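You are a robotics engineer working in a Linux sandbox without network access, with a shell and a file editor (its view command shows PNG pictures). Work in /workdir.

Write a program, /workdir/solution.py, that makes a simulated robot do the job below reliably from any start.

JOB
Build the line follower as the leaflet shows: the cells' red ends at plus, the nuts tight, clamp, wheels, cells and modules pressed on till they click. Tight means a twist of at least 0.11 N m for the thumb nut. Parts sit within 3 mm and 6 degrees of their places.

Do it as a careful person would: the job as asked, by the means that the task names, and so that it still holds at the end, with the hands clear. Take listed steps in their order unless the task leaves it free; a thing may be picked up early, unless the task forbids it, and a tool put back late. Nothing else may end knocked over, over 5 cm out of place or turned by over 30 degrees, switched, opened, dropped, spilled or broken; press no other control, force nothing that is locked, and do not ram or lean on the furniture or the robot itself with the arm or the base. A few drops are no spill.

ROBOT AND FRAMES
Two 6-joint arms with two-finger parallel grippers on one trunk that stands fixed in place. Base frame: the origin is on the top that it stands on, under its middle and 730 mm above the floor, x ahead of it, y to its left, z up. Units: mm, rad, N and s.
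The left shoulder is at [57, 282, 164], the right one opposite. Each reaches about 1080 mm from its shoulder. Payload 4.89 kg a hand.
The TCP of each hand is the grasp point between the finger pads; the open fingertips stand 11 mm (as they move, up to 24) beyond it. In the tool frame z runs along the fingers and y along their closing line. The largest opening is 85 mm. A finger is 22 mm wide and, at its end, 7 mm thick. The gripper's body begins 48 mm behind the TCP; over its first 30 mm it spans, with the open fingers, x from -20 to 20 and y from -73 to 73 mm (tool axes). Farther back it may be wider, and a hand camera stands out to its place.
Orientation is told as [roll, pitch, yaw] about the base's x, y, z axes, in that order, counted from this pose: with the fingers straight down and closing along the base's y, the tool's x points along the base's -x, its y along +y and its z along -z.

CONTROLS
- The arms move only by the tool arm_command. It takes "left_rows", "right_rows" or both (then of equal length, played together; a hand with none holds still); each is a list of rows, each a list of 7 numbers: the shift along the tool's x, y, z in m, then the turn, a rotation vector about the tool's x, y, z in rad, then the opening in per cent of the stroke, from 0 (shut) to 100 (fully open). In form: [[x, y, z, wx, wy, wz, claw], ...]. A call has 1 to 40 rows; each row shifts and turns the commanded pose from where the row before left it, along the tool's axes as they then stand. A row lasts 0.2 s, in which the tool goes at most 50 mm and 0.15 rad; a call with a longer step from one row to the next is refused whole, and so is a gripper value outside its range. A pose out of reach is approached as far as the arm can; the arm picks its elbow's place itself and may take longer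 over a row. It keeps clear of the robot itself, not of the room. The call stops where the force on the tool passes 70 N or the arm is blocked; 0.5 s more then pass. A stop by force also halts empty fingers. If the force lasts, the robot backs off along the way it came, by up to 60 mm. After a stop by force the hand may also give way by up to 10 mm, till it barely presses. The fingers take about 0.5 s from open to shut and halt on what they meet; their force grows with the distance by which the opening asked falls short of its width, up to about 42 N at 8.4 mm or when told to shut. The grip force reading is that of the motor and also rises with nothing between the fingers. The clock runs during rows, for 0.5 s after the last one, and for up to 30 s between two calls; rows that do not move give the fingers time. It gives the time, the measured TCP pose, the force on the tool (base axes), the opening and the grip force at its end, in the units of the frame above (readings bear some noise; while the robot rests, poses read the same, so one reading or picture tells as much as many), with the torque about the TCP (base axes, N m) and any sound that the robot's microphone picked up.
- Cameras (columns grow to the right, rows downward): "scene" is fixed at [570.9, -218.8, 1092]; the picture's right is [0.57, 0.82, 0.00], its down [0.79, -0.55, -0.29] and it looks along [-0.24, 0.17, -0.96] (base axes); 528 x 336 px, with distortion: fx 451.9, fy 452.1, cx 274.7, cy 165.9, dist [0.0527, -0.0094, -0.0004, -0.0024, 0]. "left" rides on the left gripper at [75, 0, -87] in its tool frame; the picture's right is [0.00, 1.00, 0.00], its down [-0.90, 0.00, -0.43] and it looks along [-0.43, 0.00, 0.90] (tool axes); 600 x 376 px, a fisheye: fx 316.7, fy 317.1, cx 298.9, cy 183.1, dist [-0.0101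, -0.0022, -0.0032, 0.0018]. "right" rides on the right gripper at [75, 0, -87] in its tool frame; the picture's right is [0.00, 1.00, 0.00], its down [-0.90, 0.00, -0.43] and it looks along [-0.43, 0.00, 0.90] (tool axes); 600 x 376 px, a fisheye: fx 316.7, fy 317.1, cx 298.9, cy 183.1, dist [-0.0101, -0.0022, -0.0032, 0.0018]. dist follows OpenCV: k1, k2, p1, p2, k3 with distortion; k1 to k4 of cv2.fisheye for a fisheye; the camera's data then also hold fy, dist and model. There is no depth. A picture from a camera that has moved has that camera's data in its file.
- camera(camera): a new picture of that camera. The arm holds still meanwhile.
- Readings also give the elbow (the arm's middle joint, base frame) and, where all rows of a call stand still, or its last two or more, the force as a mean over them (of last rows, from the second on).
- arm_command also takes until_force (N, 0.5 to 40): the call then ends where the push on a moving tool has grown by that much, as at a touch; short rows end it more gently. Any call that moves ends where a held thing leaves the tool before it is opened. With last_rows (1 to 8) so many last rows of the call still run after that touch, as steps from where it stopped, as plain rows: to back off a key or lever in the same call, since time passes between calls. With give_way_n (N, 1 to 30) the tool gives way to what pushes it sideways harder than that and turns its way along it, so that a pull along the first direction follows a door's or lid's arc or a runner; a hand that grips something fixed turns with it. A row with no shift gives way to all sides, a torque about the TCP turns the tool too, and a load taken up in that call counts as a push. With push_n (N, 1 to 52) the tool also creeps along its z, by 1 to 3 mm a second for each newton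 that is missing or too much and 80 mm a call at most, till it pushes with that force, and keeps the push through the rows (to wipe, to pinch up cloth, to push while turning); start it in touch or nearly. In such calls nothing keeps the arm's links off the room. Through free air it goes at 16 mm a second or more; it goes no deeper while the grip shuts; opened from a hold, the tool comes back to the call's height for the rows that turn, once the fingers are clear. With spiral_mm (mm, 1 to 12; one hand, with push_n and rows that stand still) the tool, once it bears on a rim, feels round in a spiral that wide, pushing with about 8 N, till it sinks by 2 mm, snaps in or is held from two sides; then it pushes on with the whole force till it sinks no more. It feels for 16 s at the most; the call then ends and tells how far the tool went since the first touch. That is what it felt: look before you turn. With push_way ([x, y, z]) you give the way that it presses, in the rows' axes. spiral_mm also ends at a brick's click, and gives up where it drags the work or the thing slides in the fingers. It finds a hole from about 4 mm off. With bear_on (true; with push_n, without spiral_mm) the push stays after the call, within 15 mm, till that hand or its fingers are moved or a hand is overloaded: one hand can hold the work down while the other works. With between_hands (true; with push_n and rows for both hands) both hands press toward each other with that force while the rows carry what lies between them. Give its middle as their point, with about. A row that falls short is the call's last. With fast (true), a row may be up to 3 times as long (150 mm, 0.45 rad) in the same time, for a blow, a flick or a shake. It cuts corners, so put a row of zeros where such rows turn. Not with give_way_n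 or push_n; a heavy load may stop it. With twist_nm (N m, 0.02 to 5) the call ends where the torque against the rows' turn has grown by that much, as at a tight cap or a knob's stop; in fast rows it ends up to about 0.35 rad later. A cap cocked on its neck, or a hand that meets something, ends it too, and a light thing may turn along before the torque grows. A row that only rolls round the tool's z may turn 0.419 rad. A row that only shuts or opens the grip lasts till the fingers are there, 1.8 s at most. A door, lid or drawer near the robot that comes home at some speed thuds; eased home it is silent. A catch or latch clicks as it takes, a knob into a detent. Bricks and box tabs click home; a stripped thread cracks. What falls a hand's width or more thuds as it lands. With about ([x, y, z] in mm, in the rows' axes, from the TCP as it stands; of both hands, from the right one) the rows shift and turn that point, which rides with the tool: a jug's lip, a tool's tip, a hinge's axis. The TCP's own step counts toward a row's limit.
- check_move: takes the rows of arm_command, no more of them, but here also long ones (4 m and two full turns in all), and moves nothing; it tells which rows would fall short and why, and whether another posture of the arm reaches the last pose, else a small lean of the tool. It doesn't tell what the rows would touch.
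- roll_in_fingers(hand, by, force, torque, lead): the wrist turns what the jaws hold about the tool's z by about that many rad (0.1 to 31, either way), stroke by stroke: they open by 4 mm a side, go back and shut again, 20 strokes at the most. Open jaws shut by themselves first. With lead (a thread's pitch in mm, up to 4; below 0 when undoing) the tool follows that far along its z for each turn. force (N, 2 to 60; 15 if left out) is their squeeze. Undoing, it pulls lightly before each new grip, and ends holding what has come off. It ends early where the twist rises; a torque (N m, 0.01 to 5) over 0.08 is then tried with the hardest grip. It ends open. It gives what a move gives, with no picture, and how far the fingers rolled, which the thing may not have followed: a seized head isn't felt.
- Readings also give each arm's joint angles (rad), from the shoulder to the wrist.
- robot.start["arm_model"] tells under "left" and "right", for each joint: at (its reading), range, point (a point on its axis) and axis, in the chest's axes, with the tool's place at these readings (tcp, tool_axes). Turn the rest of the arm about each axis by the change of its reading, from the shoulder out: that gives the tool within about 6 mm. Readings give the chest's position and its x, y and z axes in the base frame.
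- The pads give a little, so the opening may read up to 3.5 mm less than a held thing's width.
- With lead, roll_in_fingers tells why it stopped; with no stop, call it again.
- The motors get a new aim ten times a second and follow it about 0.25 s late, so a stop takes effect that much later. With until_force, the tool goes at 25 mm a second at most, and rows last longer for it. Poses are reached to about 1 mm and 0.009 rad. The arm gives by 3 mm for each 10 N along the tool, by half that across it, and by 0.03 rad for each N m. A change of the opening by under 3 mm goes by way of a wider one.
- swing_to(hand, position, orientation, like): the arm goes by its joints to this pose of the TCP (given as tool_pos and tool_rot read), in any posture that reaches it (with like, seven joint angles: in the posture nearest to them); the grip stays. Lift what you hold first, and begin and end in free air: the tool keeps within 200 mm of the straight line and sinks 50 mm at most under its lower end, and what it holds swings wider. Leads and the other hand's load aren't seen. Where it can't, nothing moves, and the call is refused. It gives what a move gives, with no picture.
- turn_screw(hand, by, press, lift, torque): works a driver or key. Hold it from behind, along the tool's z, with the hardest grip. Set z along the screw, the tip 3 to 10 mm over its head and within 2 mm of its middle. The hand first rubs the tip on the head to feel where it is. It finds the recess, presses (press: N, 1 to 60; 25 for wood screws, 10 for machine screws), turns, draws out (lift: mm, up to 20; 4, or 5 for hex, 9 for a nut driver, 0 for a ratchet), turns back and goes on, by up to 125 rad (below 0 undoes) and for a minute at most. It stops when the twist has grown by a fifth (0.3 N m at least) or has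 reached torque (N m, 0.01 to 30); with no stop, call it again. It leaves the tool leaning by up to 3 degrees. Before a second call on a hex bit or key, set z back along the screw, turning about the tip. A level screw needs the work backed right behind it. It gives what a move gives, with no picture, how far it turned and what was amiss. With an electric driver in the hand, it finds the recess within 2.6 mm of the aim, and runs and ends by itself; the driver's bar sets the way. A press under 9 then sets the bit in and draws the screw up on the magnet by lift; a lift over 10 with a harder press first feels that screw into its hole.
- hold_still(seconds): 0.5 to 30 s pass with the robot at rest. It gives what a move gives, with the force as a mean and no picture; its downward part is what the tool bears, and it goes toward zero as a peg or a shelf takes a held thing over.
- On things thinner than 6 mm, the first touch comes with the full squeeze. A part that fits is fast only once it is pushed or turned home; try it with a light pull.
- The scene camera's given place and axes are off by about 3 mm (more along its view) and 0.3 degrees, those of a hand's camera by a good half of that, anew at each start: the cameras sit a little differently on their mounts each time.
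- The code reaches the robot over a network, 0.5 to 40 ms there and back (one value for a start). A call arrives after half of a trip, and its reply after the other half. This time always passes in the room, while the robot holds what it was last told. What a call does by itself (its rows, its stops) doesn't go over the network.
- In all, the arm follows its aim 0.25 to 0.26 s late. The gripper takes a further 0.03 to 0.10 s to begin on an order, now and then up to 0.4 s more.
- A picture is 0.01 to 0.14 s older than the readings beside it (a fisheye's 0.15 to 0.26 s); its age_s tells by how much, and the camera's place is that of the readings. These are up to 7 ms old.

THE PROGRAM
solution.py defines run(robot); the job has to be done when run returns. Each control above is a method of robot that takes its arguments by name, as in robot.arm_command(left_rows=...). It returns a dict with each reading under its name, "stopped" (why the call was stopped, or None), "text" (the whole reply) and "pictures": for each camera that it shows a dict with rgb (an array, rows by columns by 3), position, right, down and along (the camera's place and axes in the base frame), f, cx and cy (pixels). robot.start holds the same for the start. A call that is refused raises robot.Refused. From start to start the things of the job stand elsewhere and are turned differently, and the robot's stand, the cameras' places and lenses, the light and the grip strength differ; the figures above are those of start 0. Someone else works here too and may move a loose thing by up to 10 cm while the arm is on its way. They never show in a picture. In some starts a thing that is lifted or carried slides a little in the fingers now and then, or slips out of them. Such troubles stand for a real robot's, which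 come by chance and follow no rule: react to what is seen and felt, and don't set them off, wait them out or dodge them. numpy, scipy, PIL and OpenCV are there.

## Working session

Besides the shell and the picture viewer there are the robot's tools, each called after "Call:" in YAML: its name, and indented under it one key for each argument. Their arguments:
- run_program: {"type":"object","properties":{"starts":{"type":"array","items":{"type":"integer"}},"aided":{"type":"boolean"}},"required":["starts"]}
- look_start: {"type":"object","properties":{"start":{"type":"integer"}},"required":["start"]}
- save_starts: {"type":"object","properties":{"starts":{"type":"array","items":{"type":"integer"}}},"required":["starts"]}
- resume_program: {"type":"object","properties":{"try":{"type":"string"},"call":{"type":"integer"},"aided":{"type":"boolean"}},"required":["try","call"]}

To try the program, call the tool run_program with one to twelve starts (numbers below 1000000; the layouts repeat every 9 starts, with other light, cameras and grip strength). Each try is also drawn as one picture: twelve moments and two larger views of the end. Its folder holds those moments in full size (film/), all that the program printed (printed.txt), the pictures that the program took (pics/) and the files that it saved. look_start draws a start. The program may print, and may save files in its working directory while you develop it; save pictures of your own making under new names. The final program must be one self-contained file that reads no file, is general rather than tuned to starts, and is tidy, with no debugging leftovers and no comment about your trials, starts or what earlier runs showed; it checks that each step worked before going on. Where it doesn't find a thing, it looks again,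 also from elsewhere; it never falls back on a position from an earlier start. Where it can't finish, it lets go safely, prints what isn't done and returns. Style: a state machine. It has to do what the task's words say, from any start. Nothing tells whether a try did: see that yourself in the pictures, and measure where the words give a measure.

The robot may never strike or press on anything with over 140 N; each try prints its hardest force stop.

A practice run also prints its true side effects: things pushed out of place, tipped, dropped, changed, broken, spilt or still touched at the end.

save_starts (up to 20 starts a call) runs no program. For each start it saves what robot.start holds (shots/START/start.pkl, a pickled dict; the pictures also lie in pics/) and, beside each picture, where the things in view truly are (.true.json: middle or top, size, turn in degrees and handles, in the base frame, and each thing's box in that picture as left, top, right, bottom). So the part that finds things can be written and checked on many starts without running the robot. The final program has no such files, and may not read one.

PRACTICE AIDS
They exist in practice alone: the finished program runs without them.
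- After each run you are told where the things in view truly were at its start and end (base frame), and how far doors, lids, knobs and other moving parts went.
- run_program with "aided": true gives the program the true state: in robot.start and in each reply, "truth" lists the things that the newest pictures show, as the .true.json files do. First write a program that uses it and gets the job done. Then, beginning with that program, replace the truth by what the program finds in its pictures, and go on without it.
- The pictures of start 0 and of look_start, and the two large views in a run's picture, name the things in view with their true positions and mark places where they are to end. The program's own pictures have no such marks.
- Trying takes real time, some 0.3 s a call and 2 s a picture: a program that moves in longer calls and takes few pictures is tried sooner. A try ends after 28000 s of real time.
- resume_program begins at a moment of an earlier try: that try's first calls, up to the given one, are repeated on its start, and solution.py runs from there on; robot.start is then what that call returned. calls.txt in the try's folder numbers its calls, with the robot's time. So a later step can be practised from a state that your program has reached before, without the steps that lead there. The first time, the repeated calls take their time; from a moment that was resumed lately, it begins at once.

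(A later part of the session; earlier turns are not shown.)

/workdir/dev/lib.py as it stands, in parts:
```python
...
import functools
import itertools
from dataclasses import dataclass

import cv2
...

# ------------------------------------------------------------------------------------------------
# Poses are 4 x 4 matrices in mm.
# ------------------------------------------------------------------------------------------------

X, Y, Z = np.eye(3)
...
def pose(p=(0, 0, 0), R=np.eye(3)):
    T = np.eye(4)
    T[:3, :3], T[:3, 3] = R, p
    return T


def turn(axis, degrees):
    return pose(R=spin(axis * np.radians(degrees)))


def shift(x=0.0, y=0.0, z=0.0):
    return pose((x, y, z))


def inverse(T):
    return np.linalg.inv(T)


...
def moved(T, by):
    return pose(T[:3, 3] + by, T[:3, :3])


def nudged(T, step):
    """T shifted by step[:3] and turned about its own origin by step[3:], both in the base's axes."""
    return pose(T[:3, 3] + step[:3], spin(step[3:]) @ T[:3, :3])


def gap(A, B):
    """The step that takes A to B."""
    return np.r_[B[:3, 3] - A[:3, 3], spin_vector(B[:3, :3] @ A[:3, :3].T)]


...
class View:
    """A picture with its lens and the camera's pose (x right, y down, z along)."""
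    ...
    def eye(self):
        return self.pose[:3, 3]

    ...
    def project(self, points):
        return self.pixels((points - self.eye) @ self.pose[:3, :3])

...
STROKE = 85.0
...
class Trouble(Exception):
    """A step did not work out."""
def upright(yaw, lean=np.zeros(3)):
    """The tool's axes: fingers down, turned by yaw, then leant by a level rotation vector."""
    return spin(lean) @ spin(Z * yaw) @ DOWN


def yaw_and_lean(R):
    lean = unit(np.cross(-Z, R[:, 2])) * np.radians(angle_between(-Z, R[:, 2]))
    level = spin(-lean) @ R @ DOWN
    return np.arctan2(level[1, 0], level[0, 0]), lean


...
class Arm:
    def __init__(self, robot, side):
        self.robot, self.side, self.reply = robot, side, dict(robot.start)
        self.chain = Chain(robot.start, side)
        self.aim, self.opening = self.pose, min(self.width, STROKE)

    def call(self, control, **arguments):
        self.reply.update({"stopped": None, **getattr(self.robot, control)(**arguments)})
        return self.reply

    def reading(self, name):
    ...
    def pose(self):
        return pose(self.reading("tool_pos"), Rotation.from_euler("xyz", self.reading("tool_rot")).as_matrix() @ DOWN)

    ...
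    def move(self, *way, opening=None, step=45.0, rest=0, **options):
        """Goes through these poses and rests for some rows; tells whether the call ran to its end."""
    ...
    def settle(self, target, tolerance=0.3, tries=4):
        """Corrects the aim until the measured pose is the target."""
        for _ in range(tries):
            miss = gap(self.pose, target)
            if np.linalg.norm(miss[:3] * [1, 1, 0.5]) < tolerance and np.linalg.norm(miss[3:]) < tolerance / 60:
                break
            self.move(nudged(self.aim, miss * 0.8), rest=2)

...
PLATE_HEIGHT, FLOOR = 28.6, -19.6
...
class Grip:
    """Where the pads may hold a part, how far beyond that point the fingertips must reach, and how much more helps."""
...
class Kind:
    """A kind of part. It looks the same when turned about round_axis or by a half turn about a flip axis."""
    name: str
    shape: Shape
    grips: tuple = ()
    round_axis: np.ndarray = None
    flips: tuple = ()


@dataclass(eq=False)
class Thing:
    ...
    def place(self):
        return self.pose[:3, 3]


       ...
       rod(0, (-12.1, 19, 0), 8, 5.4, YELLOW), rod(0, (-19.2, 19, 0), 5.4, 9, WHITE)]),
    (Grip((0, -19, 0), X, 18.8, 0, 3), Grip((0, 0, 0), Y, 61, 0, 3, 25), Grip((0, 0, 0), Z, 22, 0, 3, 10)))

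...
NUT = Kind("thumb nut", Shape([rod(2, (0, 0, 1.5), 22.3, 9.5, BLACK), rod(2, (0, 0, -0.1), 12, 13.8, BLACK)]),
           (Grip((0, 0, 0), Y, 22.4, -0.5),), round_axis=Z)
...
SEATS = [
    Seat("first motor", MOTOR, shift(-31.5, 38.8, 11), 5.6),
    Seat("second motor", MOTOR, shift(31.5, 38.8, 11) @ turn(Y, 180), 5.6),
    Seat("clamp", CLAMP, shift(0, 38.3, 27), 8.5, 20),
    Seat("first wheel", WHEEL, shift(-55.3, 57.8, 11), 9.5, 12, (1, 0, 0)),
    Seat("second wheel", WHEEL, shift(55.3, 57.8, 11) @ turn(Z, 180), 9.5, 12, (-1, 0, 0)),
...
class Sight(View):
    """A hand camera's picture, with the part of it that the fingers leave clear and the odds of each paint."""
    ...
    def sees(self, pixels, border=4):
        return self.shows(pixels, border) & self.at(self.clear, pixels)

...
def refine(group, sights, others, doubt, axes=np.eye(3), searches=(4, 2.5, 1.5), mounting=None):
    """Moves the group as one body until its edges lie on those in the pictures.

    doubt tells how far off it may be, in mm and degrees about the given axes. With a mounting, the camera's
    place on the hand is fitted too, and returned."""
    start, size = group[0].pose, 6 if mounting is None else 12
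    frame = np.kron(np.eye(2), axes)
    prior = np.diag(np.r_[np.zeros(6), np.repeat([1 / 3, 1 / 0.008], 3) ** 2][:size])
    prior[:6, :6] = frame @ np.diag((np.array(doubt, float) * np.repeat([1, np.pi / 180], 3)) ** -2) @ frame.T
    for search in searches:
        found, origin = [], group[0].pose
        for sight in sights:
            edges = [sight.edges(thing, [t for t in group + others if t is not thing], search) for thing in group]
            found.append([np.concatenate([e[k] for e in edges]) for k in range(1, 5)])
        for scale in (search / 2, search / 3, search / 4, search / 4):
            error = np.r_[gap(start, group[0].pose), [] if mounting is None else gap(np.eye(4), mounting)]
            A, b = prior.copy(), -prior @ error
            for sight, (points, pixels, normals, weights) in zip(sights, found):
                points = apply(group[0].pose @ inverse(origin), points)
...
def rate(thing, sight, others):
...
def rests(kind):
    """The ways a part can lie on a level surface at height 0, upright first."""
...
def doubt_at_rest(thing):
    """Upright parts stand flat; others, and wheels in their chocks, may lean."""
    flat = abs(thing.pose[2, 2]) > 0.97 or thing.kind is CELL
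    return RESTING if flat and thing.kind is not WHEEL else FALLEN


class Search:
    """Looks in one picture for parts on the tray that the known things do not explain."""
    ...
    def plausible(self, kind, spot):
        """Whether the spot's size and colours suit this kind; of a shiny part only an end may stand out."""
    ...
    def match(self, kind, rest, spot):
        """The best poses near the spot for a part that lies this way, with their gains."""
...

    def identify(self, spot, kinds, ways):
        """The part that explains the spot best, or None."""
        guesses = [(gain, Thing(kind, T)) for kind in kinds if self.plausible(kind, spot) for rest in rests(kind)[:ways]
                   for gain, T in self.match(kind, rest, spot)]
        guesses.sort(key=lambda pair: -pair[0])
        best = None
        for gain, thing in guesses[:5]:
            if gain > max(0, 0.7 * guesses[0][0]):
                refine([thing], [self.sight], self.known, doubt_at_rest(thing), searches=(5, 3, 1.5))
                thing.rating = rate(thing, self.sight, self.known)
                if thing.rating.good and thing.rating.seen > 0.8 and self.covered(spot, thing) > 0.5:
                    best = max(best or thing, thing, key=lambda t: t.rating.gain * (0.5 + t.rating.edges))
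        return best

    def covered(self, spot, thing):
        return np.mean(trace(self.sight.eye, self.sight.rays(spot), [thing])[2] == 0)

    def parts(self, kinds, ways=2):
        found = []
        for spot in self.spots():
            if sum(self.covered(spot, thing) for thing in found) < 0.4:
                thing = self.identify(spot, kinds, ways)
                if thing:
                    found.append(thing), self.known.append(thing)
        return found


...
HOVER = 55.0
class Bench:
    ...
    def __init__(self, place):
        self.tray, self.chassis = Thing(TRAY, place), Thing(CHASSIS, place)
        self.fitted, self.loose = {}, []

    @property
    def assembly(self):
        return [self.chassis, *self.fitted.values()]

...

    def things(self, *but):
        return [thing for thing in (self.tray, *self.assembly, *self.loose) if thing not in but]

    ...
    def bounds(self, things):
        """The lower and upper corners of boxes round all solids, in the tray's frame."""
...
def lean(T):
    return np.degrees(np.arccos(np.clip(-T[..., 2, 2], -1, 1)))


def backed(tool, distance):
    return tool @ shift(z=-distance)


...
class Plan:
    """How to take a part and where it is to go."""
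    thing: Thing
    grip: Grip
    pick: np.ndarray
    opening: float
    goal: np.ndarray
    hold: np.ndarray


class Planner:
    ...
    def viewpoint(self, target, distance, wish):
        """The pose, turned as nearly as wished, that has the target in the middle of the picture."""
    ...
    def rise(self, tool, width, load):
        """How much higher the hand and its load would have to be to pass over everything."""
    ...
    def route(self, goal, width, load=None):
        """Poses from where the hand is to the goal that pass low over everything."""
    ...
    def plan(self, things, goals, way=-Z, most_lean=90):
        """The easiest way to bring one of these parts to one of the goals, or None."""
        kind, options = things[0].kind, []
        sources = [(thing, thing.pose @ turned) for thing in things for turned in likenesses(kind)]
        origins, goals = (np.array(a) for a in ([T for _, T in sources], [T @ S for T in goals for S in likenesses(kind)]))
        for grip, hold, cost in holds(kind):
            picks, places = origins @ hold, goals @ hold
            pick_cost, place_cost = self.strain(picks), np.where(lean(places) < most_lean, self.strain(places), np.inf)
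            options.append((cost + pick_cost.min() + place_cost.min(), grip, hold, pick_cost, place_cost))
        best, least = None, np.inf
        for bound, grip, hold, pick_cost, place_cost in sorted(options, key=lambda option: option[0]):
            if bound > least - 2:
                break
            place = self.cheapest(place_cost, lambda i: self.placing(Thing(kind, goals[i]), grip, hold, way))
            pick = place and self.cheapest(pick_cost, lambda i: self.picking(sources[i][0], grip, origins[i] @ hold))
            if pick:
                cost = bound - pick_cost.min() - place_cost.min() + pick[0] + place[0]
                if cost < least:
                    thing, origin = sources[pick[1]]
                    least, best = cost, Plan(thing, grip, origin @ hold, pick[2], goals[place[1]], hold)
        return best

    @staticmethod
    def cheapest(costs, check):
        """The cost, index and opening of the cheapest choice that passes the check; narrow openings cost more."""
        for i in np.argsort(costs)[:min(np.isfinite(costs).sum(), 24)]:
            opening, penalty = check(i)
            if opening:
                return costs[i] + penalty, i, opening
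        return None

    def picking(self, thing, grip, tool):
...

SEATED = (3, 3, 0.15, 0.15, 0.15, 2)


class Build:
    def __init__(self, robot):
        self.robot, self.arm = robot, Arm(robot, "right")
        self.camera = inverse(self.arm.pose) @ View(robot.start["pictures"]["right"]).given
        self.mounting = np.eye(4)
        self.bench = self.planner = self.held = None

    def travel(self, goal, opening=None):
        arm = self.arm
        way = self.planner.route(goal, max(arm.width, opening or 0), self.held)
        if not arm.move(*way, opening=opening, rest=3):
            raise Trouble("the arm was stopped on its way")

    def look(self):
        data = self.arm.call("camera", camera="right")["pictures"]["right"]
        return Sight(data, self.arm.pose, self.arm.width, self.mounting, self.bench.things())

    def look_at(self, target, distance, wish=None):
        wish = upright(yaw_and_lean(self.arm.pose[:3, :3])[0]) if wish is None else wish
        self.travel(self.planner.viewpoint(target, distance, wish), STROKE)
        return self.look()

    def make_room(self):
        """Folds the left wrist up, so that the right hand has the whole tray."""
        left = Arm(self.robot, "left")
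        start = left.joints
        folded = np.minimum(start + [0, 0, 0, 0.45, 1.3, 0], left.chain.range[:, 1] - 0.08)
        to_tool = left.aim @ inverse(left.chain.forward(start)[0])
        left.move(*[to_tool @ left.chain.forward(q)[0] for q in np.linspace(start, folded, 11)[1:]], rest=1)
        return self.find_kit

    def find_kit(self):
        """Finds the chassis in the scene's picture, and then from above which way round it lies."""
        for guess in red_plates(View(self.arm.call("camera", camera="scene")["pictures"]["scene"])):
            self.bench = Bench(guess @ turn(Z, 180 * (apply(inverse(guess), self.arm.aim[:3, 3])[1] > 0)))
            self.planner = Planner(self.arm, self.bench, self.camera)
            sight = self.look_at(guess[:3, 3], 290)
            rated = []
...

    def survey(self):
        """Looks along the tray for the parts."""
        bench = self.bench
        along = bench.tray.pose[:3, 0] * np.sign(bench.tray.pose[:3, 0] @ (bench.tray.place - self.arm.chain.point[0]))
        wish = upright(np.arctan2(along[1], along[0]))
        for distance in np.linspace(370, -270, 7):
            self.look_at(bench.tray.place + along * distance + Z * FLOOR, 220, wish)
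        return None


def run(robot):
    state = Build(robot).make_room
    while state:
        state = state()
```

```bash
cd /workdir; grep -A16 "^SONAR\|^DRIVER\|^CTL" runs/015_start0/log.txt | sed 's/  */ /g' | grep -v "^at gr\|^shut\|^lifted\|^above\|^clear\|^open" | sed 's/ M \[.*\] w / /' | cut -c1-110; grep "rolled\|again" runs/015_start0/log.txt | cut -c1-420 | sed 's/  */ /g' | head -5; grep "^{" runs/015_start0/log.txt; grep spiral runs/011_start0/log.txt | cut -c130-500
```

```text
SONAR
 in t 1244.2 p [ 0. -0.2 9.7 -2. -4. -0.5] F [ 0.3 0. -0.5] 13.5 41.6 []
 in t 1245.1 p [ 0.2 -0. 8.2 -2. -4. -0.5] F [ 0.1 0.7 -0.8] 13.5 42.5 []
 in t 1246.0 p [ 0.2 -0.6 6.6 -4. -4. -0.5] F [-0.1 -1.6 0.7] 13.5 41.4 []
 in t 1246.9 p [-0. -0.8 5.7 -5. -3. -0.5] F [-0.6 -2.6 2. ] 13.5 41.9 []
 in t 1247.9 p [ 0. -0.4 4.5 -4. -3. -0.5] F [-0.4 -0.5 3.1] 13.5 42.3 []
 in t 1248.8 p [ 0. -0.3 4. -7. -3. -1.5] F [-0.4 -3.1 4.2] 13.5 41.8 []
 in t 1249.7 p [ 0. -0.4 2.7 -7. -5. -1.5] F [ 0.1 -3.5 6.2] 13.5 41.9 []
 in t 1250.7 p [ 0. -0.6 0.9 -7. -5. -1.5] F [ 0.2 -3.7 6.8] 13.5 41.7 []
 push 8 t 1251.8 p [ 0. -0.6 -0.1 -7. -5. -1.5] F [-0.2 -3.9 5.1] 13.5 41.5 ['heard: snap']
DRIVER
TRAVEL FAILED t 1259.3 p [-0.2 1.1 -3.9 8. 2. -1.4] F [-0.6 -0.6 0.1] 31.0 0.1 []
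 in t 1283.7 p [-0.2 0.1 9.7 2. -5. 3.5] F [-0. 0.1 0.3] 19.8 42.5 []
 in t 1284.6 p [-0.3 0.2 7.7 2. -5. 3.5] F [-0.3 -0.3 0.1] 19.8 41.1 []
 in t 1285.6 p [-0.2 0.2 6.6 2. -5. 3.5] F [-0.4 0.3 -0.4] 19.8 41.8 []
 in t 1286.5 p [-0. -0.3 5.7 0. -7. 2.5] F [ 0.8 -2.3 2.6] 19.8 41.6 []
 in t 1287.4 p [ 0.5 -0.7 4.8 -5. -5. 2.5] F [ 3. -1.9 0.5] 19.8 42.1 []
 in t 1288.3 p [ 0.6 -0.6 3.9 -7. -7. 2.4] F [ 3. -2.8 3.5] 19.8 41.7 []
 in t 1289.3 p [ 0.6 -0.6 3. -7. -6. 2.5] F [ 2.2 -2.3 4.9] 19.8 42.3 []
 in t 1290.2 p [ 0.7 -0.8 2.2 -7. -6. 2.5] F [ 1.4 -2. 6.1] 19.8 41.5 []
 push 8 t 1291.3 p [ 0.7 -0.8 1.7 -7. -6. 2.5] F [ 0.7 -2. 7.3] 19.8 41.8 []
 push 14 t 1292.5 p [ 0.6 -0.8 -0.8 -7. -4. 2.5] F [ 0.6 -2.2 11.5] 19.8 41.8 ['heard: snap']
--
CTL
 in t 1322.9 p [ 0. -0.1 13.5 -0. -1. -2.7] F [-0.4 0.4 0.1] 40.2 41.2 []
 in t 1323.8 p [ 0. -0.1 12.4 -0. -1. -2.7] F [0.1 0.6 0.7] 40.2 41.2 []
 in t 1324.7 p [-0. -0.1 10.4 -0. -1. -2.7] F [-0.4 0.3 -0.8] 40.2 41.8 []
 in t 1325.7 p [ 0. -0.1 10.2 -2. -3. -2.7] F [-0.7 0.1 2.3] 40.2 41.7 []
 in t 1326.6 p [-0. -0.1 10.1 -0. -7. -2.7] F [0.6 0.6 7.1] 40.2 41.9 []
 push 8 t 1327.7 p [-0.1 -0.2 10.1 -2. -7. -2.7] F [-0.3 -0. 7. ] 40.2 41.5 []
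 push 14 t 1328.8 p [ 0.3 -0.2 9.9 -2. -7. -2.7] F [-2.8 1.3 15.4] 40.2 41.1 []
 push 20 t 1330.0 p [ 1.2 0.5 -0.5 -0. -6. -0.7] F [ 4.9 5.2 10.5] 40.2 41.7 ['heard: snap']
rolled t 916.1 p [ 1.3 -0.5 2.5 10.7 -2.1 -2974.5] F [0.1 0.6 0.2] M [ 0.01 -0.01 0.01] w 34.3 0.2 ['fingers rolled: 18.675', 'strokes: 7']
rolled t 982.7 p [ 1.1 -0.2 1.3 5.9 -17.5 -2983.5] F [ 0. -0.1 -0.2] M [-0.01 0.01 0.02] w 34.3 0.0 ['fingers rolled: 18.85', 'strokes: 7']
rolled t 1001.9 p [ 1.1 0. 1.1 -8.3 -12.5 -492.6] F [-0.8 -0.6 0.4] M [-0.02 0.01 0.02] w 34.3 0.0 ['fingers rolled: 0.367', 'strokes: 2', 'stopped: the twist at the wrist rose to the torque asked for']
{'stopped': 'the twist at the wrist rose to the torque asked for', 't': 1001.9, 'taken': '', 'arm_model': {'left': {'at': [0.01902, -0.673, 0.0, 2.39721, 2.22442, 1.58005, 0.01676], 'range': [[-2.96706, 2.96706], [-1.65806, 1.95477], [0.0, 0.0], [0.03491, 2.86234], [-1.15192, 4.76475], [-2.96706, 2.96706], [-3.05433, 3.05433]], 'point': [[60.0, 420.0, 0.0], [57.4, 282.0, 0.0], [57.4, 282.0, 0.0], [-205.0, 418.1, 332.
rolled t 1091.2 p [ -0.3 0.2 3.2 -7.7 7.8 -2632.5] F [-0.1 -0.7 -0.5] M [-0.02 -0.04 0.04] w 34.1 0.1 ['fingers rolled: 18.326', 'strokes: 7']
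{'stopped': 'the twist at the wrist rose to the torque asked for', 't': 1001.9, 'taken': '', 'arm_model': {'left': {'at': [0.01902, -0.673, 0.0, 2.39721, 2.22442, 1.58005, 0.01676], 'range': [[-2.96706, 2.96706], [-1.65806, 1.95477], [0.0, 0.0], [0.03491, 2.86234], [-1.15192, 4.76475], [-2.96706, 2.96706], [-3.05433, 3.05433]], 'point': [[60.0, 420.0, 0.0], [57.4, 282.0, 0.0], [57.4, 282.0, 0.0], [-205.0, 418.1, 332.4], [182.3, 410.7, 272.4], [179.9, 283.7, 272.4], [315.6, 282.0, 232.7]], 'axis': [[0.0, 0.0, -1.0], [0.0191, 0.9998, 0.0], [0.0, 0.0, 0.0], [0.0191, 0.9998, 0.0], [-0.0191, -0.9998, 0.0], [0.8774, -0.0167, 0.4795], [-0.4796, 0.0, 0.8775]], 'slides': [False, False, False, False, False, False, False], 'tcp': [383.7, 282.0, 108.0], 'tool_axes': [[-0.8775, 0.0, -0.4796], [0.0, 1.0, 0.0], [0.4796, 0.0, -0.8775]]}, 'right': {'at': [0.00663, 0.25464, 0.0, 1.47184, 1.72631, 1.57062, 0.00663], 'range': [[-2.96706, 2.96706], [-1.65806, 1.95477], [0.0, 0.0], [0.03491, 2.86234], [-1.15192, 4.76475], [-2.96706, 2.96706], [-3.05433, 3.05433]], 'point': [[60.0, -420.0, 0.0], [59.1, -282.0, 0.0], [59.1, -282.0, 0.0], [167.0, -412.3, 411.3], [554.2, -409.7, 350.5], [553.4, -282.7, 350.5], [653.4, -282.0, 250.5]], 'axis': [[0.0, 0.0, 1.0], [-0.0067, 1.0, 0.0], [0.0, 0.0, 0.0], [-0.0067, 1.0, 0.0], [0.0067, -1.0, 0.0], [-1.0, -0.0067, 0.0002], [-0.0002, 0.0002, -1.0]], 'slides': [False, False, False, False, False, False, False], 'tcp': [653.3, -282.0, 108.5], 'tool_axes': [[-1.0, -0.0002, 0.0002], [-0.0002, 1.0, 0.0002], [-0.0002, 0.0002, -1.0]]}}, 'fingers rolled': 0.367, 'strokes': 2}
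{'stopped': 'the twist at the wrist rose to the torque asked for', 't': 1178.8, 'taken': '', 'arm_model': {'left': {'at': [0.01902, -0.673, 0.0, 2.39721, 2.22442, 1.58005, 0.01676], 'range': [[-2.96706, 2.96706], [-1.65806, 1.95477], [0.0, 0.0], [0.03491, 2.86234], [-1.15192, 4.76475], [-2.96706, 2.96706], [-3.05433, 3.05433]], 'point': [[60.0, 420.0, 0.0], [57.4, 282.0, 0.0], [57.4, 282.0, 0.0], [-205.0, 418.1, 332.4], [182.3, 410.7, 272.4], [179.9, 283.7, 272.4], [315.6, 282.0, 232.7]], 'axis': [[0.0, 0.0, -1.0], [0.0191, 0.9998, 0.0], [0.0, 0.0, 0.0], [0.0191, 0.9998, 0.0], [-0.0191, -0.9998, 0.0], [0.8774, -0.0167, 0.4795], [-0.4796, 0.0, 0.8775]], 'slides': [False, False, False, False, False, False, False], 'tcp': [383.7, 282.0, 108.0], 'tool_axes': [[-0.8775, 0.0, -0.4796], [0.0, 1.0, 0.0], [0.4796, 0.0, -0.8775]]}, 'right': {'at': [0.00663, 0.25464, 0.0, 1.47184, 1.72631, 1.57062, 0.00663], 'range': [[-2.96706, 2.96706], [-1.65806, 1.95477], [0.0, 0.0], [0.03491, 2.86234], [-1.15192, 4.76475], [-2.96706, 2.96706], [-3.05433, 3.05433]], 'point': [[60.0, -420.0, 0.0], [59.1, -282.0, 0.0], [59.1, -282.0, 0.0], [167.0, -412.3, 411.3], [554.2, -409.7, 350.5], [553.4, -282.7, 350.5], [653.4, -282.0, 250.5]], 'axis': [[0.0, 0.0, 1.0], [-0.0067, 1.0, 0.0], [0.0, 0.0, 0.0], [-0.0067, 1.0, 0.0], [0.0067, -1.0, 0.0], [-1.0, -0.0067, 0.0002], [-0.0002, 0.0002, -1.0]], 'slides': [False, False, False, False, False, False, False], 'tcp': [653.3, -282.0, 108.5], 'tool_axes': [[-1.0, -0.0002, 0.0002], [-0.0002, 1.0, 0.0002], [-0.0002, 0.0002, -1.0]]}}, 'fingers rolled': 0.82, 'strokes': 2}
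w 2 (right hand): it sank and bears again, or is held from two sides; the commanded pose is now the measured one ['the right tool went since the first touch: [1.6, -3.1, -1.1]', 'stopped in row 2 (right hand): it sank and bears again, or is held from two sides; the commanded pose is now the measured one']
```

```bash
cd /workdir; python - <<'E'
def rep(a,b):
    global s
    assert a in s,a; s=s.replace(a,b)
p='/workdir/src/d_kit.py'; s=open(p).read()
rep('''    """A kind of part. It looks the same when turned about round_axis or by a half turn about a flip axis."""''','''    """A kind of part. It looks the same when turned about round_axis or by a half turn about a flip axis.

    It is packed lying on one of its first few sides."""''')
rep('''    flips: tuple = ()
''','''    flips: tuple = ()
    sides: int = 1
''')
rep("Grip((0, 0, 0), Z, 22, 0, 3, 10)))","Grip((0, 0, 0), Z, 22, 0, 3, 10)), sides=2)")
rep('''

# ------------------------------------------------------------------------------------------------
# The hand,''','''KINDS = list(dict.fromkeys(seat.kind for seat in SEATS))


# ------------------------------------------------------------------------------------------------
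# The hand,''')
open(p,'w').write(s)

p='/workdir/src/c_arm.py'; s=open(p).read()
rep('''        self.aim, self.opening = self.pose, min(self.width, STROKE)
''','''        self.aim, self.opening, self.clicks = self.pose, min(self.width, STROKE), 0
''')
rep('''        self.reply.update({"stopped": None, **getattr(self.robot, control)(**arguments)})
''','''        self.reply.update({"stopped": None, **getattr(self.robot, control)(**arguments)})
        self.clicks += any(re.match("heard.*(snap|click)", line) for line in self.reply["text"].splitlines())
''')
open(p,'w').write(s)
p='/workdir/src/a_geometry.py'; s=open(p).read()
rep("import itertools\n","import itertools\nimport re\n")
open(p,'w').write(s)

p='/workdir/src/e_vision.py'; s=open(p).read()
rep('''    for search in searches:
''','''    if group[0].kind.round_axis is not None:
        axle = start[:3, :3] @ group[0].kind.round_axis
        prior[3:6, 3:6] += 1e7 * np.outer(axle, axle)
    for search in searches:
''')
open(p,'w').write(s)

p='/workdir/src/f_search.py'; s=open(p).read()
rep("def identify(self, spot, kinds, ways):","def identify(self, spot, kinds, fallen):")
rep('''        guesses = [(gain, Thing(kind, T)) for kind in kinds if self.plausible(kind, spot) for rest in rests(kind)[:ways]
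                   for gain, T in self.match(kind, rest, spot)]
        guesses.sort(key=lambda pair: -pair[0])
        best = None
        for gain, thing in guesses[:5]:
            if gain > max(0, 0.7 * guesses[0][0]):
                refine([thing], [self.sight], self.known, doubt_at_rest(thing), searches=(5, 3, 1.5))
                thing.rating = rate(thing, self.sight, self.known)
                if thing.rating.good and thing.rating.seen > 0.8 and self.covered(spot, thing) > 0.5:
                    best = max(best or thing, thing, key=lambda t: t.rating.gain * (0.5 + t.rating.edges))
        return best
''','''        guesses = []
        for kind in (kind for kind in kinds if self.plausible(kind, spot)):
            for side, rest in enumerate(rests(kind)[:6 if fallen else kind.sides]):
                likely = 1 if side < kind.sides else 0.85
                guesses += [(gain * likely, likely, Thing(kind, T)) for gain, T in self.match(kind, rest, spot)]
        guesses.sort(key=lambda guess: -guess[0])
        best, most = None, 0
        for gain, likely, thing in guesses[:6]:
            if gain > max(0, 0.7 * guesses[0][0]):
                refine([thing], [self.sight], self.known, doubt_at_rest(thing), searches=(5, 3, 1.5))
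                rating = rate(thing, self.sight, self.known)
                merit = likely * rating.gain * (0.5 + rating.edges)
                if rating.good and rating.seen > 0.8 and merit > most and self.covered(spot, thing) > 0.5:
                    best, most = thing, merit
        return best
''')
rep("def parts(self, kinds, ways=2):","def parts(self, kinds, fallen):"); rep("self.identify(spot, kinds, ways)\n","self.identify(spot, kinds, fallen)\n")
open(p,'w').write(s)

p='/workdir/src/g_plan.py'; s=open(p).read()
rep('''        self.fitted, self.loose = {}, []
''','''        self.fitted, self.loose, self.nests = {}, [], []
''')
rep('''    def things(self, *but):''','''    def wanted(self, kind):
        return sum(seat.kind is kind and seat not in self.fitted for seat in SEATS)

    def missing(self):
        return [kind for kind in KINDS if sum(thing.kind is kind for thing in self.loose) < self.wanted(kind)]

    def free_places(self, kind):
        """Empty places on the tray, the nearest to the chassis first; nests are left out for their chocks."""
        low, high = self.bounds(self.assembly + self.loose + self.nests)[:, :, :2]
        spots = np.array(list(itertools.product(range(-300, 301, 20), range(-120, 101, 20))), float)
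        room = np.linalg.norm(np.maximum(np.maximum(low - spots[:, None], spots[:, None] - high), 0), axis=2).min(1)
        spots = spots[(room > kind.shape.reach + 22) & (np.abs(spots[:, 1]) < 150 - kind.shape.reach)]
        return [self.tray.pose @ shift(x, y, FLOOR) for x, y in sorted(spots, key=np.linalg.norm)]

    def things(self, *but):''')
rep('''    """How to take a part and where it is to go."""
    thing: Thing
    grip: Grip
    pick: np.ndarray
    opening: float
    goal: np.ndarray
    hold: np.ndarray
''','''    """How to take a part, and where it is to go: to a seat or else onto the tray."""
    thing: Thing
    origin: np.ndarray
    grip: Grip
    hold: np.ndarray
    opening: float
    goal: np.ndarray
    release: float
    seat: Seat = None
''')
rep("Plan(thing, grip, origin @ hold, pick[2], goals[place[1]], hold)","Plan(thing, origin, grip, hold, pick[2], goals[place[1]], place[2])")
rep('''    @staticmethod
    def cheapest(''','''    def to_seat(self, things, seat):
        """A nut is turned about the tool's own axis, so it must go on with the tool upright."""
        chassis = self.bench.chassis.pose
        plan = self.plan(things, [chassis @ seat.pose], chassis[:3, :3] @ seat.way, 4 if seat.kind is NUT else 90)
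        if plan:
            plan.seat = seat
        return plan

    def aside(self, things, seat):
        """A move to a place and side from which the part can go to its seat, or else onto another side."""
        kind, places = seat.kind, self.bench.free_places(seat.kind)[:12:3]
        ways = [[place @ turn(Z, heading) @ rest for place in places for heading in range(0, 360, 45)] for rest in rests(kind)]
        plans = [plan for plan in (self.plan(things, goals) for goals in ways if goals) if plan]
        useful = (plan for plan in plans if self.to_seat([Thing(kind, plan.goal)], seat))
        tipped = (plan for plan in plans if np.abs(plan.goal[2, :3] - plan.origin[2, :3]).max() > 0.7)
        return next(itertools.chain(useful, tipped), None)

    @staticmethod
    def cheapest(''')
open(p,'w').write(s)

p='/workdir/src/h_job.py'; s=open(p).read()
i=s.index('SEATED =')
s=s[:i]+'''SEATED = (3, 3, 0.15, 0.15, 0.15, 2)
IN_HAND = (1.5, 0.3, 1.5, 0.5, 3, 0.5)
STANDOFF = 8.0
NUT_TWIST, NUT_LEAD = 0.22, 0.7
MOST_SETBACKS = 10


def note(*a):
    pass


class Build:
    def __init__(self, robot):
        self.robot, self.arm = robot, Arm(robot, "right")
        self.camera = inverse(self.arm.pose) @ View(robot.start["pictures"]["right"]).given
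        self.mounting = np.eye(4)
        self.bench = self.planner = self.plan = self.held = self.goal = None
        self.setbacks = self.misses = 0

    def run(self):
        state = self.make_room
        while state:
            try:
                state = state()
            except (Trouble, self.robot.Refused) as trouble:
                print(f"{state.__name__}: {trouble}")
                self.setbacks += 1
                state = self.recover if self.setbacks <= MOST_SETBACKS else None if state == self.give_up else self.give_up

    # Moving and looking

    def travel(self, goal, opening=None):
        """Goes low over everything to the goal; the fingers change their opening once they are clear."""
        arm = self.arm
        way = self.planner.route(goal, max(arm.width, opening or 0), self.held)
        if opening and abs(opening - arm.opening) > 1 and way[0][2, 3] > arm.aim[2, 3] + 3:
            arm.move(way.pop(0))
        arrived = arm.move(*way, opening=opening, rest=3)
        self.check_grip()
        if not arrived:
            raise Trouble("the arm did not get there")

    def check_grip(self):
        if self.held and self.arm.width < 0.5 * self.plan.grip.width:
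            self.held = None
            raise Trouble(f"the {self.plan.thing.kind.name} slipped out")

    def look(self):
        data = self.arm.call("camera", camera="right")["pictures"]["right"]
        return Sight(data, self.arm.pose, self.arm.width, self.mounting, self.bench.things())

    def look_at(self, target, distance, wish=None):
        wish = upright(yaw_and_lean(self.arm.pose[:3, :3])[0]) if wish is None else wish
        self.travel(self.planner.viewpoint(target, distance, wish), STROKE)
        return self.look()

    def take_stock(self, sight, fallen=False):
        """Forgets the loose parts that are not where they were, and adds those that are new in the picture."""
        bench = self.bench
        for thing in list(bench.loose):
            if sight.sees(sight.project(thing.place), 12):
                before = thing.pose
                refine([thing], [sight], bench.things(thing), doubt_at_rest(thing), searches=(6, 3, 1.5))
                rating = rate(thing, sight, bench.things(thing))
                if not rating.good or rating.seen < 0.8:
                    thing.pose = before
                if not rating.good and rating.seen > 0.7 and (rating.edges < 0.35 or rating.gain < 0):
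                    note("forgot", thing, rating)
                    bench.loose.remove(thing)
        kinds = [kind for kind in KINDS if bench.wanted(kind)]
        for thing in Search(sight, bench.things(), bench.ground).parts(kinds, fallen):
            bench.loose = [known for known in bench.loose if np.linalg.norm((known.place - thing.place)[:2]) > 12] + [thing]
            note("found", thing)

    def measure_chassis(self, sight, others):
        bench = self.bench
        others = [bench.tray, *bench.loose, *others]
        before = bench.chassis.pose
        refine(bench.assembly, [sight], others, SEATED, searches=(5, 2.5, 1.5))
        note("chassis", gap(before, bench.chassis.pose), rate(bench.chassis, sight, others + bench.assembly[1:]))

    # The states

'''+s[s.index('    def make_room('):s.index('    def survey(')]+'''    def survey(self):
        """Looks along the tray until all parts are found; after a setback, for fallen ones too."""
        bench = self.bench
        along = bench.tray.pose[:3, 0] * np.sign(bench.tray.pose[:3, 0] @ (bench.tray.place - self.arm.chain.point[0]))
        wish = upright(np.arctan2(along[1], along[0]) + 0.5 * (self.setbacks % 3 - 1) * (self.setbacks > 0))
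        for distance in np.linspace(370, -270, 7) - 25 * (self.setbacks % 3):
            self.take_stock(self.look_at(bench.tray.place + along * distance + Z * FLOOR, 220, wish), self.setbacks > 0)
            if not bench.missing():
                break
        bench.nests = bench.nests or [Thing(thing.kind, thing.pose) for thing in bench.loose]
        if self.next_seat().kind in bench.missing():
            raise Trouble(f"not every {self.next_seat().kind.name} was found")
        return self.choose

    def next_seat(self):
        return next((seat for seat in SEATS if seat not in self.bench.fitted), None)

    def choose(self):
        """Plans the leaflet's next step."""
        seat = self.next_seat()
        if seat is None:
            return self.finish
        things = [thing for thing in self.bench.loose if thing.kind is seat.kind]
        self.plan = things and self.planner.to_seat(things, seat)
        if not self.plan and seat.kind in self.bench.missing():
            return self.survey
        self.plan = self.plan or self.planner.aside(things, seat)
        if not self.plan:
            raise Trouble(f"there is no way to take the {seat.name}")
        self.plan.thing.pose, self.misses = self.plan.origin, 0
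        self.goal = inverse(self.bench.chassis.pose) @ self.plan.goal
        return self.approach

    def approach(self):
        """Looks at the part from just above it."""
        plan, thing = self.plan, self.plan.thing
        hover = backed(thing.pose @ plan.hold, HOVER)
        self.travel(moved(hover, Z * max(self.planner.rise(hover, STROKE, None), 0)), STROKE)
        sight, count = self.look(), len(self.bench.loose)
        self.take_stock(sight, self.setbacks > 0)
        if thing not in self.bench.loose or np.linalg.norm(thing.place - plan.origin[:3, 3]) > 6:
            return self.choose
        rating = rate(thing, sight, self.bench.things(thing))
        note("hover", thing, rating)
        if not rating.good:
            self.bench.loose.remove(thing)
            raise Trouble(f"the {thing.kind.name} could not be made out")
        return self.grasp if len(self.bench.loose) <= count else self.choose

    def grasp(self):
        arm, plan, thing = self.arm, self.plan, self.plan.thing
        pick = thing.pose @ plan.hold
        arm.move(backed(pick, HOVER), opening=plan.opening)
        arm.move(backed(pick, 30))
        arm.move(pick, step=5, rest=1, until_force=6)
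        if np.linalg.norm(gap(arm.pose, pick)[:3]) > 3:
            raise Trouble(f"the fingers met something at the {thing.kind.name}")
        arm.settle(pick, 0.8, 2)
        arm.move(opening=0, rest=1)
        note("shut", arm.width, gap(pick, arm.pose))
        if not -3.5 < arm.width - plan.grip.width < 2.5:
            arm.move(opening=plan.opening, rest=1)
            raise Trouble(f"the {thing.kind.name} is not between the fingers")
        nominal = inverse(plan.hold)
        self.held = Thing(thing.kind, nudged(nominal, gap(nominal, inverse(arm.pose) @ thing.pose) * [1, 0, 1, 0, 1, 0]))
        self.bench.loose.remove(thing)
        arm.move(moved(arm.aim, 14 * Z), step=10, rest=1)
        self.check_grip()
        return self.carry

    def way_in(self):
        """The tool's pose with the part at its goal, the way there, and how far ahead of it the part engages."""
        chassis, seat = self.bench.chassis.pose, self.plan.seat
        way, engage = (chassis[:3, :3] @ seat.way, seat.engage) if seat else (-Z, 5)
        return chassis @ self.goal @ inverse(self.held.pose), way, engage

    def carry(self):
        """Brings the part just short of its place, and measures it and the chassis in one picture."""
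        arm, held = self.arm, self.held
        home, way, engage = self.way_in()
        short = moved(home, -way * (engage + STANDOFF))
        if np.linalg.norm(gap(arm.aim, short)[:3]) > engage + 2 * STANDOFF:
            self.travel(short)
        else:
            arm.move(short, step=10, rest=3)
        sight = self.look()
        self.check_grip()
        part = Thing(held.kind, arm.pose @ held.pose)
        refine([part], [sight], self.bench.things(), IN_HAND, arm.pose[:3, :3], (8, 5, 2.5, 1.5))
        rating = rate(part, sight, self.bench.things())
        note("in hand", gap(held.pose, inverse(arm.pose) @ part.pose), rating)
        held.pose = inverse(arm.pose) @ part.pose
        self.measure_chassis(sight, [part])
        return self.insert

    def insert(self):
        """Feels the part into its place and presses it home."""
        arm, seat = self.arm, self.plan.seat
        home, way, engage = self.way_in()
        push, clicks = seat.push if seat else 0, arm.clicks

        def left():
            return gap(arm.pose, home)[:3] @ way

        def is_home():
            return arm.clicks > clicks if push else left() < (5.5 if self.held.kind is NUT else 1.5 if seat else 3)

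        def press(force, **options):
            arm.move(rest=3, push_n=force, push_way=(arm.pose[:3, :3].T @ way).tolist(), **options)
            note("  press", force, options, left(), gap(home, arm.pose), arm.force, arm.clicks - clicks)

        ready = moved(home, -way * (engage + 3.5))
        arm.move(ready, rest=2)
        arm.settle(ready)
        arm.move(moved(arm.aim, way * (left() + (0.5 if seat else 3))), step=2, rest=1, until_force=5)
        note("  touch", left(), gap(home, arm.pose), arm.force, arm.clicks - clicks)
        self.check_grip()
        if seat and (push or not is_home()):
            press(10 if push else 7)
        if seat and not is_home() and left() > engage - 2.5 and self.misses:
            press(max(push, 8), spiral_mm=3)
        if push and not is_home() and (left() < engage - 2 or self.misses):
            press(push)
        self.check_grip()
        if is_home():
            return self.tighten if seat and seat.kind is NUT else self.release
        arm.move(moved(arm.aim, -way * (engage + STANDOFF - left())), step=5, rest=3)
        self.misses += 1
        if self.misses > 2:
            raise Trouble(f"the {self.held.kind.name} does not go into its place")
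        return self.carry

    def tighten(self):
        """Spins the nut down its stud until it stands the twist."""
        arm, rolled = self.arm, 0
        while rolled < 65:
            reply = arm.call("roll_in_fingers", hand="right", by=31, force=15, torque=NUT_TWIST, lead=NUT_LEAD)
            arm.aim, arm.opening, rolled = arm.pose, arm.width, rolled + max(reply["fingers rolled"], 3)
            note("  rolled", rolled, reply["stopped"], gap(self.way_in()[0], arm.pose))
            if reply["stopped"]:
                break
        if "torque asked for" not in (reply["stopped"] or ""):
            self.held = None
            raise Trouble("the nut did not come tight")
        return self.release

    def release(self):
        arm, plan = self.arm, self.plan
        plan.thing.pose, self.held = arm.pose @ self.held.pose, None
        arm.move(opening=max(plan.release, arm.opening), rest=1)
        arm.move(backed(arm.aim, 30), step=15)
        return self.inspect

    def inspect(self):
        """Looks whether the part stays where it was put."""
        bench, thing, seat = self.bench, self.plan.thing, self.plan.seat
        thing.pose = bench.chassis.pose @ self.goal
        bench.loose.append(thing)
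        above = backed(self.arm.aim, 30)
        self.travel(moved(above, Z * max(self.planner.rise(above, STROKE, None), 0)), STROKE)
        sight = self.look()
        if not seat:
            self.take_stock(sight, True)
            return self.choose
        self.measure_chassis(sight, [])
        thing.pose = goal = bench.chassis.pose @ self.goal
        refine([thing], [sight], bench.things(thing), (3, 3, 0.3, 1, 1, 5))
        rating, off = rate(thing, sight, bench.things(thing)), gap(goal, thing.pose)
        note("inspect", off, rating)
        bench.loose.remove(thing)
        bench.fitted[seat], self.setbacks = Thing(seat.kind, goal), 0
        return self.choose

    def recover(self):
        """Gets the hand free and clear, so that the step can be planned anew."""
        arm = self.arm
        if self.held:
            return self.give_up
        arm.move(opening=max(arm.width, 10) + 4, rest=1)
        arm.move(backed(arm.aim, 30), step=15)
        self.take_stock(self.look_at(arm.pose[:3, 3] * [1, 1, 0] + Z * self.bench.ground, 220), True)
        return self.choose

    def give_up(self):
        print("Not done:", ", ".join(seat.name for seat in SEATS if not self.bench or seat not in self.bench.fitted))
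        return None

    def finish(self):
        self.look_at(self.bench.chassis.place, 290)
        print("The line follower is built.")
        return None


def run(robot):
    Build(robot).run()
'''
open(p,'w').write(s)
E
python dev/build.py; cat > dev/harness.py <<'E'
import lib,pickle,time,traceback
from lib import *
np.set_printoptions(precision=1,suppress=True,linewidth=200)
Mi=inverse(turn(Z,45))
def show(T):
    m=Mi@T; return '(%.1f %.1f %.1f | %.0f %.0f %.0f)'%(*m[:3,3],*Rotation.from_matrix(m[:3,:3]).as_euler('xyz',degrees=True))
def go(robot):
    F=open('log.txt','w'); t0=time.time(); S=[]; n=[0]; TR=[]
    def fmt(a):
        if isinstance(a,Thing): return a.kind.name+show(a.pose)
        if isinstance(a,Rating): return 's%.2f p%.2f e%.2f g%.0f'%(a.seen,a.paint,a.edges,a.gain)
        if isinstance(a,np.ndarray) and a.shape==(6,): return '['+' '.join('%.1f'%x for x in a*[1,1,1,57.3,57.3,57.3])+']'
        if isinstance(a,np.ndarray): return '['+' '.join('%.1f'%x for x in a.ravel())+']'
        if isinstance(a,float): return '%.1f'%a
        return str(a)
    def note(*a):
        if a[0] in ('chassis','inspect','shut','  touch','  press','  rolled'):
            a=[np.r_[Mi[:3,:3]@x[:3],Mi[:3,:3]@x[3:]] if isinstance(x,np.ndarray) and x.shape==(6,) else Mi[:3,:3]@x if isinstance(x,np.ndarray) and x.shape==(3,) else x for x in a]
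        print(' ',*map(fmt,a),file=F,flush=True)
    lib.note=note
    def pr(*a): print(*a); print('!!',*a,file=F,flush=True)
    lib.print=pr
    call=Arm.call
    def logged(self,control,**k):
        r=call(self,control,**k); n[0]+=1
        ex=[l[:170] for l in r['text'].split('\n') if l.startswith(('stopped','heard'))]
        if ex and not ('until_force' in k or 'push_n' in k or control=='roll_in_fingers') or any('thud' in l or 'leaves' in l or 'left the' in l for l in ex): note('   call',n[0],control,ex)
        if 'truth' in r and control=='camera': TR.append((len(S),r['truth']))
        return r
    Arm.call=logged
    b=Build(robot); look=b.look; cur=['']
    def l():
        s=look(); d=dict(b.arm.reply['pictures']['right']); d['rgb']=cv2.imencode('.png',d['rgb'])[1]
        S.append(dict(pic=d,tool=b.arm.pose,width=b.arm.width,mount=b.mounting,state=cur[0],seat=b.next_seat() and b.next_seat().name,held=b.held and (b.held.kind.name,b.held.pose),
          tray=b.bench.tray.pose,chassis=b.bench.chassis.pose,fitted=[(k.name,t.pose) for k,t in b.bench.fitted.items()],loose=[(t.kind.name,t.pose) for t in b.bench.loose],goal=b.goal))
        return s
    b.look=l
    for name in 'make_room find_kit calibrate survey choose approach grasp carry insert tighten release inspect recover put_back give_up finish'.split():
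        if not hasattr(b,name): continue
        def wrap_(f,name=name):
            def g():
                cur[0]=name
                if name not in ('approach','grasp','release','insert','inspect','carry','tighten'):
                    print(name,b.bench and b.next_seat() and b.next_seat().name,'t=%.0f real=%.0f call=%d pic=%d'%(b.arm.reply['t'],time.time()-t0,n[0],len(S)),file=F,flush=True)
                r=f()
                if name=='choose' and b.plan: note('plan','seat' if b.plan.seat else 'aside',b.plan.thing,'w',b.plan.grip.width,'lean %.0f %.0f'%(lean(b.plan.origin@b.plan.hold),lean(b.plan.goal@b.plan.hold)))
                return r
            g.__name__=name; return g
        setattr(b,name,wrap_(getattr(b,name)))
    try: b.run()
    except Exception: traceback.print_exc(file=F); raise
    finally:
        F.flush(); pickle.dump(dict(S=S,TR=TR),open('data.pkl','wb'))
E
cat > solution.py <<'E'
import sys; sys.path.insert(0,'/workdir/dev')
import harness
def run(robot): harness.go(robot)
E
```

```text
(no output)
```

Call:
run_program:
  starts: [1]
  aided: true

```text
start 1: the program ran to its end; ended at 204 s after 145 calls; force stops 0; side effects: lf wheel1 is still touched; picture: runs/018_start1/film.png
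truly, at the start (base frame, mm): drive motor middle [203.0, -171.0, 20.0], turned 135.0 degrees; drive motor middle [482.0, 108.0, 20.0], turned 135.0 degrees; top deck middle [81.0, -209.0, 17.0], turned 45.0 degrees; deck pillar middle [173.0, -350.0, 27.0], turned 45.0 degrees; deck pillar middle [210.0, -313.0, 27.0], turned 45.0 degrees; deck pillar middle [247.0, -276.0, 27.0], turned 45.0 degrees; deck pillar middle [284.0, -240.0, 27.0], turned 45.0 degrees; motor clamp middle [468.0, 281.0, 14.0], turned 45.0 degrees; drive wheel middle [125.0, -100.0, 37.0], turned 135.0 degrees; drive wheel middle [411.0, 186.0, 37.0], turned 135.0 degrees; robot cell middle [508.0, 242.0, 18.0], turned 45.0 degrees; robot cell middle [547.0, 203.0, 18.0], turned -135.0 degrees; line sensor middle [336.0, -187.0, 15.0], turned 45.0 degrees; thumb nut middle [562.0, 18.0, 16.0], turned 45.0 degrees; thumb nut middle [599.0, 54.0, 16.0], turned 45.0 degrees; thumb nut middle [636.0, 91.0, 16.0], turned 45.0 degrees
truly, at the end (base frame, mm): drive motor middle [279.0, -23.0, 39.0], turned 134.0 degrees; drive motor middle [336.0, 32.0, 39.0], turned 135.0 degrees; top deck middle [81.0, -209.0, 17.0], turned 45.0 degrees; deck pillar middle [173.0, -350.0, 27.0], turned 45.0 degrees; deck pillar middle [210.0, -313.0, 27.0], turned 45.0 degrees; deck pillar middle [247.0, -276.0, 27.0], turned 45.0 degrees; deck pillar middle [284.0, -240.0, 27.0], turned 45.0 degrees; motor clamp middle [308.0, 4.0, 57.0], turned 44.0 degrees; drive wheel middle [254.0, -21.0, 38.0], turned 134.0 degrees; drive wheel middle [350.0, 71.0, 40.0], turned 134.0 degrees; robot cell middle [508.0, 242.0, 18.0], turned 45.0 degrees; robot cell middle [547.0, 203.0, 18.0], turned -135.0 degrees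; line sensor middle [336.0, -187.0, 15.0], turned 45.0 degrees; thumb nut middle [562.0, 18.0, 16.0], turned 45.0 degrees; thumb nut middle [599.0, 54.0, 16.0], turned 45.0 degrees; thumb nut middle [636.0, 91.0, 16.0], turned 45.0 degrees
carry: the arm did not get there
Not done: second wheel, line sensor, cell 1, cell 2, pillar 1, pillar 2, pillar 3, pillar 4, top deck, thumb nut 1, thumb nut 2, thumb nut 3, thumb nut 4, sonar, motor driver, controller
```

```bash
cd /workdir; d=$(ls -d runs/* | tail -1); echo $d; cut -c1-150 $d/log.txt | head -150
```

```text
runs/018_start1
make_room None t=0 real=0 call=0 pic=0
find_kit None t=0 real=2 call=1 pic=0
calibrate first motor t=8 real=10 call=4 pic=1
survey first motor t=31 real=36 call=16 pic=7
  found controller(530.7 -312.3 20.1 | 0 -0 90)
  found clamp(531.3 -132.1 14.1 | -0 0 0)
  found cell(531.3 -243.1 18.0 | -0 -0 -180)
  found cell(530.7 -188.1 18.0 | -0 0 -0)
  found thumb nut(463.0 -384.4 16.1 | -0 0 -40)
  found thumb nut(514.8 -384.7 16.1 | -0 -0 -50)
  found thumb nut(566.6 -385.1 16.1 | 0 0 -50)
  found motor(411.2 -264.4 20.1 | 180 -0 -180)
  found wheel(423.7 -159.6 37.0 | 0 2 -180)
  found motor driver(415.5 -332.0 19.1 | -0 -0 -0)
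  found thumb nut(410.8 -385.0 16.1 | 0 -0 -45)
  found sonar(335.7 -370.0 24.6 | -0 0 -1)
  found line sensor(106.1 -370.3 15.6 | -0 0 -0)
  found wheel(18.5 -159.3 36.8 | -0 3 -0)
  found motor(31.2 -264.1 20.1 | 0 0 0)
  found pillar(-20.3 -369.2 27.2 | 0 0 -50)
  found pillar(31.4 -369.5 27.2 | 0 0 -40)
  found top deck(-89.2 -205.3 16.6 | 0 -0 -0)
  found pillar(-124.4 -369.4 27.2 | -0 -0 -50)
  found pillar(-72.7 -369.4 27.2 | -0 0 -50)
choose first motor t=61 real=72 call=30 pic=14
  plan seat motor(31.8 -264.8 20.1 | -0 0 -0) w 18.8 lean 0 0
  forgot line sensor(106.1 -370.3 15.6 | -0 0 -0) s0.99 p0.16 e0.35 g1501
  hover motor(30.9 -263.7 20.1 | -0 0 -0) s1.00 p0.91 e0.72 g9239
  shut 18.6 [-0.0 0.6 -0.2 -0.0 -0.3 0.0]
  in hand [0.7 -0.2 0.3 -0.1 -4.2 0.2] s0.90 p0.56 e0.51 g7964
  chassis [-0.1 -0.3 -0.1 -0.0 0.0 0.0] s0.67 p0.90 e0.88 g119213
    touch 1.9 [0.3 -0.0 1.9 -0.1 -0.0 0.1] [-0.1 -0.1 0.5] 0
    press 7 {} -0.3 [-0.2 0.2 -0.3 0.1 -0.0 0.1] [-1.7 1.4 1.9] 0
  chassis [-0.1 0.4 0.1 0.1 0.1 0.1] s0.85 p0.93 e0.85 g93881
  inspect [-0.2 0.9 0.0 -0.1 0.1 0.0] s0.99 p0.80 e0.69 g7631
choose second motor t=92 real=108 call=52 pic=17
  plan seat motor(412.9 -264.8 20.1 | 180 -0 180) w 18.8 lean 0 0
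  forgot motor(412.9 -264.8 20.1 | 180 -0 180) s1.00 p0.00 e0.00 g-11028
  found motor(365.4 -200.6 20.1 | 180 0 -178)
choose second motor t=97 real=115 call=54 pic=18
  plan seat motor(365.4 -200.6 20.1 | 180 0 -178) w 18.8 lean 0 0
  hover motor(365.7 -201.3 20.1 | 180 0 -178) s1.00 p0.93 e0.78 g9209
  shut 19.0 [0.2 -0.2 -0.4 -0.3 0.3 0.4]
  in hand [1.3 -0.3 0.5 -0.1 -4.1 0.1] s0.86 p0.60 e0.51 g8546
  chassis [0.4 -0.4 -0.1 0.1 -0.1 0.1] s0.64 p0.84 e0.84 g105516
    touch 1.6 [-0.2 0.2 1.6 -0.1 0.3 -0.3] [0.3 1.6 0.4] 0
    press 7 {} -1.5 [-0.2 -0.9 -1.5 0.1 0.3 -0.3] [-1.0 -0.6 1.5] 0
  chassis [0.0 0.1 0.0 0.1 -0.0 -0.2] s0.75 p0.89 e0.84 g79686
  inspect [0.3 0.3 0.0 0.2 -0.2 -0.0] s0.98 p0.81 e0.72 g7972
choose clamp t=124 real=146 call=76 pic=21
  plan seat clamp(531.3 -132.1 14.1 | -0 0 0) w 18 lean 0 0
  hover clamp(530.8 -132.5 14.1 | 0 0 -0) s1.00 p0.98 e0.96 g12639
  shut 17.8 [-0.6 -0.2 -0.5 -0.1 -0.4 0.1]
  in hand [-0.4 -0.3 -0.5 -0.1 -0.6 -0.0] s0.93 p0.97 e0.94 g21173
  chassis [-0.3 0.0 0.1 -0.1 -0.0 -0.1] s0.68 p0.89 e0.91 g81572
    touch -0.1 [0.2 -0.0 -0.1 -0.3 -0.2 0.0] [-0.9 0.5 0.2] 1
    press 10 {} -0.3 [0.1 -0.0 -0.3 -0.3 -0.5 0.0] [-2.8 0.1 9.3] 1
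  chassis [-0.5 0.4 0.0 -0.0 0.1 0.0] s0.75 p0.87 e0.87 g63392
  inspect [0.2 -0.3 -0.0 -0.1 0.2 -0.1] s1.00 p0.91 e0.96 g11109
choose first wheel t=157 real=187 call=99 pic=24
  plan seat wheel(18.5 -159.3 36.8 | -0 3 -0) w 55.6 lean 3 0
  hover wheel(18.2 -159.7 36.7 | 0 2 -0) s1.00 p0.93 e0.82 g17109
  shut 56.0 [0.3 0.7 -0.2 -0.0 0.1 0.2]
  in hand [-3.0 -0.3 1.3 -0.0 -4.8 -0.1] s0.97 p0.94 e0.61 g33530
  chassis [0.0 -0.3 0.0 0.0 -0.0 -0.2] s0.14 p0.94 e0.68 g9617
    touch 5.1 [-5.1 1.1 -0.3 0.1 -0.1 -0.1] [-0.7 -0.1 -0.7] 0
    press 10 {} 1.7 [-1.6 0.9 -0.6 0.1 -0.1 -0.1] [0.8 -0.4 -1.2] 0
    press 12 {} -5.0 [5.0 1.0 0.3 0.1 0.3 -0.2] [-10.8 -0.5 5.3] 1
  chassis [1.2 0.1 -0.0 0.2 0.0 -0.5] s0.52 p0.89 e0.83 g37293
  inspect [-0.6 0.2 -0.0 -0.0 -0.3 -0.1] s1.00 p0.77 e0.38 g10457
choose second wheel t=188 real=226 call=122 pic=27
  plan seat wheel(423.7 -159.6 37.0 | -180 2 -180) w 55.6 lean 2 1
  hover wheel(423.7 -159.5 36.9 | 180 3 180) s1.00 p0.98 e0.94 g17694
  shut 55.7 [0.6 -0.3 -0.5 -0.2 0.2 0.2]
!! carry: the arm did not get there
recover second wheel t=204 real=241 call=131 pic=28
give_up second wheel t=204 real=241 call=131 pic=28
!! Not done: second wheel, line sensor, cell 1, cell 2, pillar 1, pillar 2, pillar 3, pillar 4, top deck, thumb nut 1, thumb nut 2, thumb nut 3, thumb
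```

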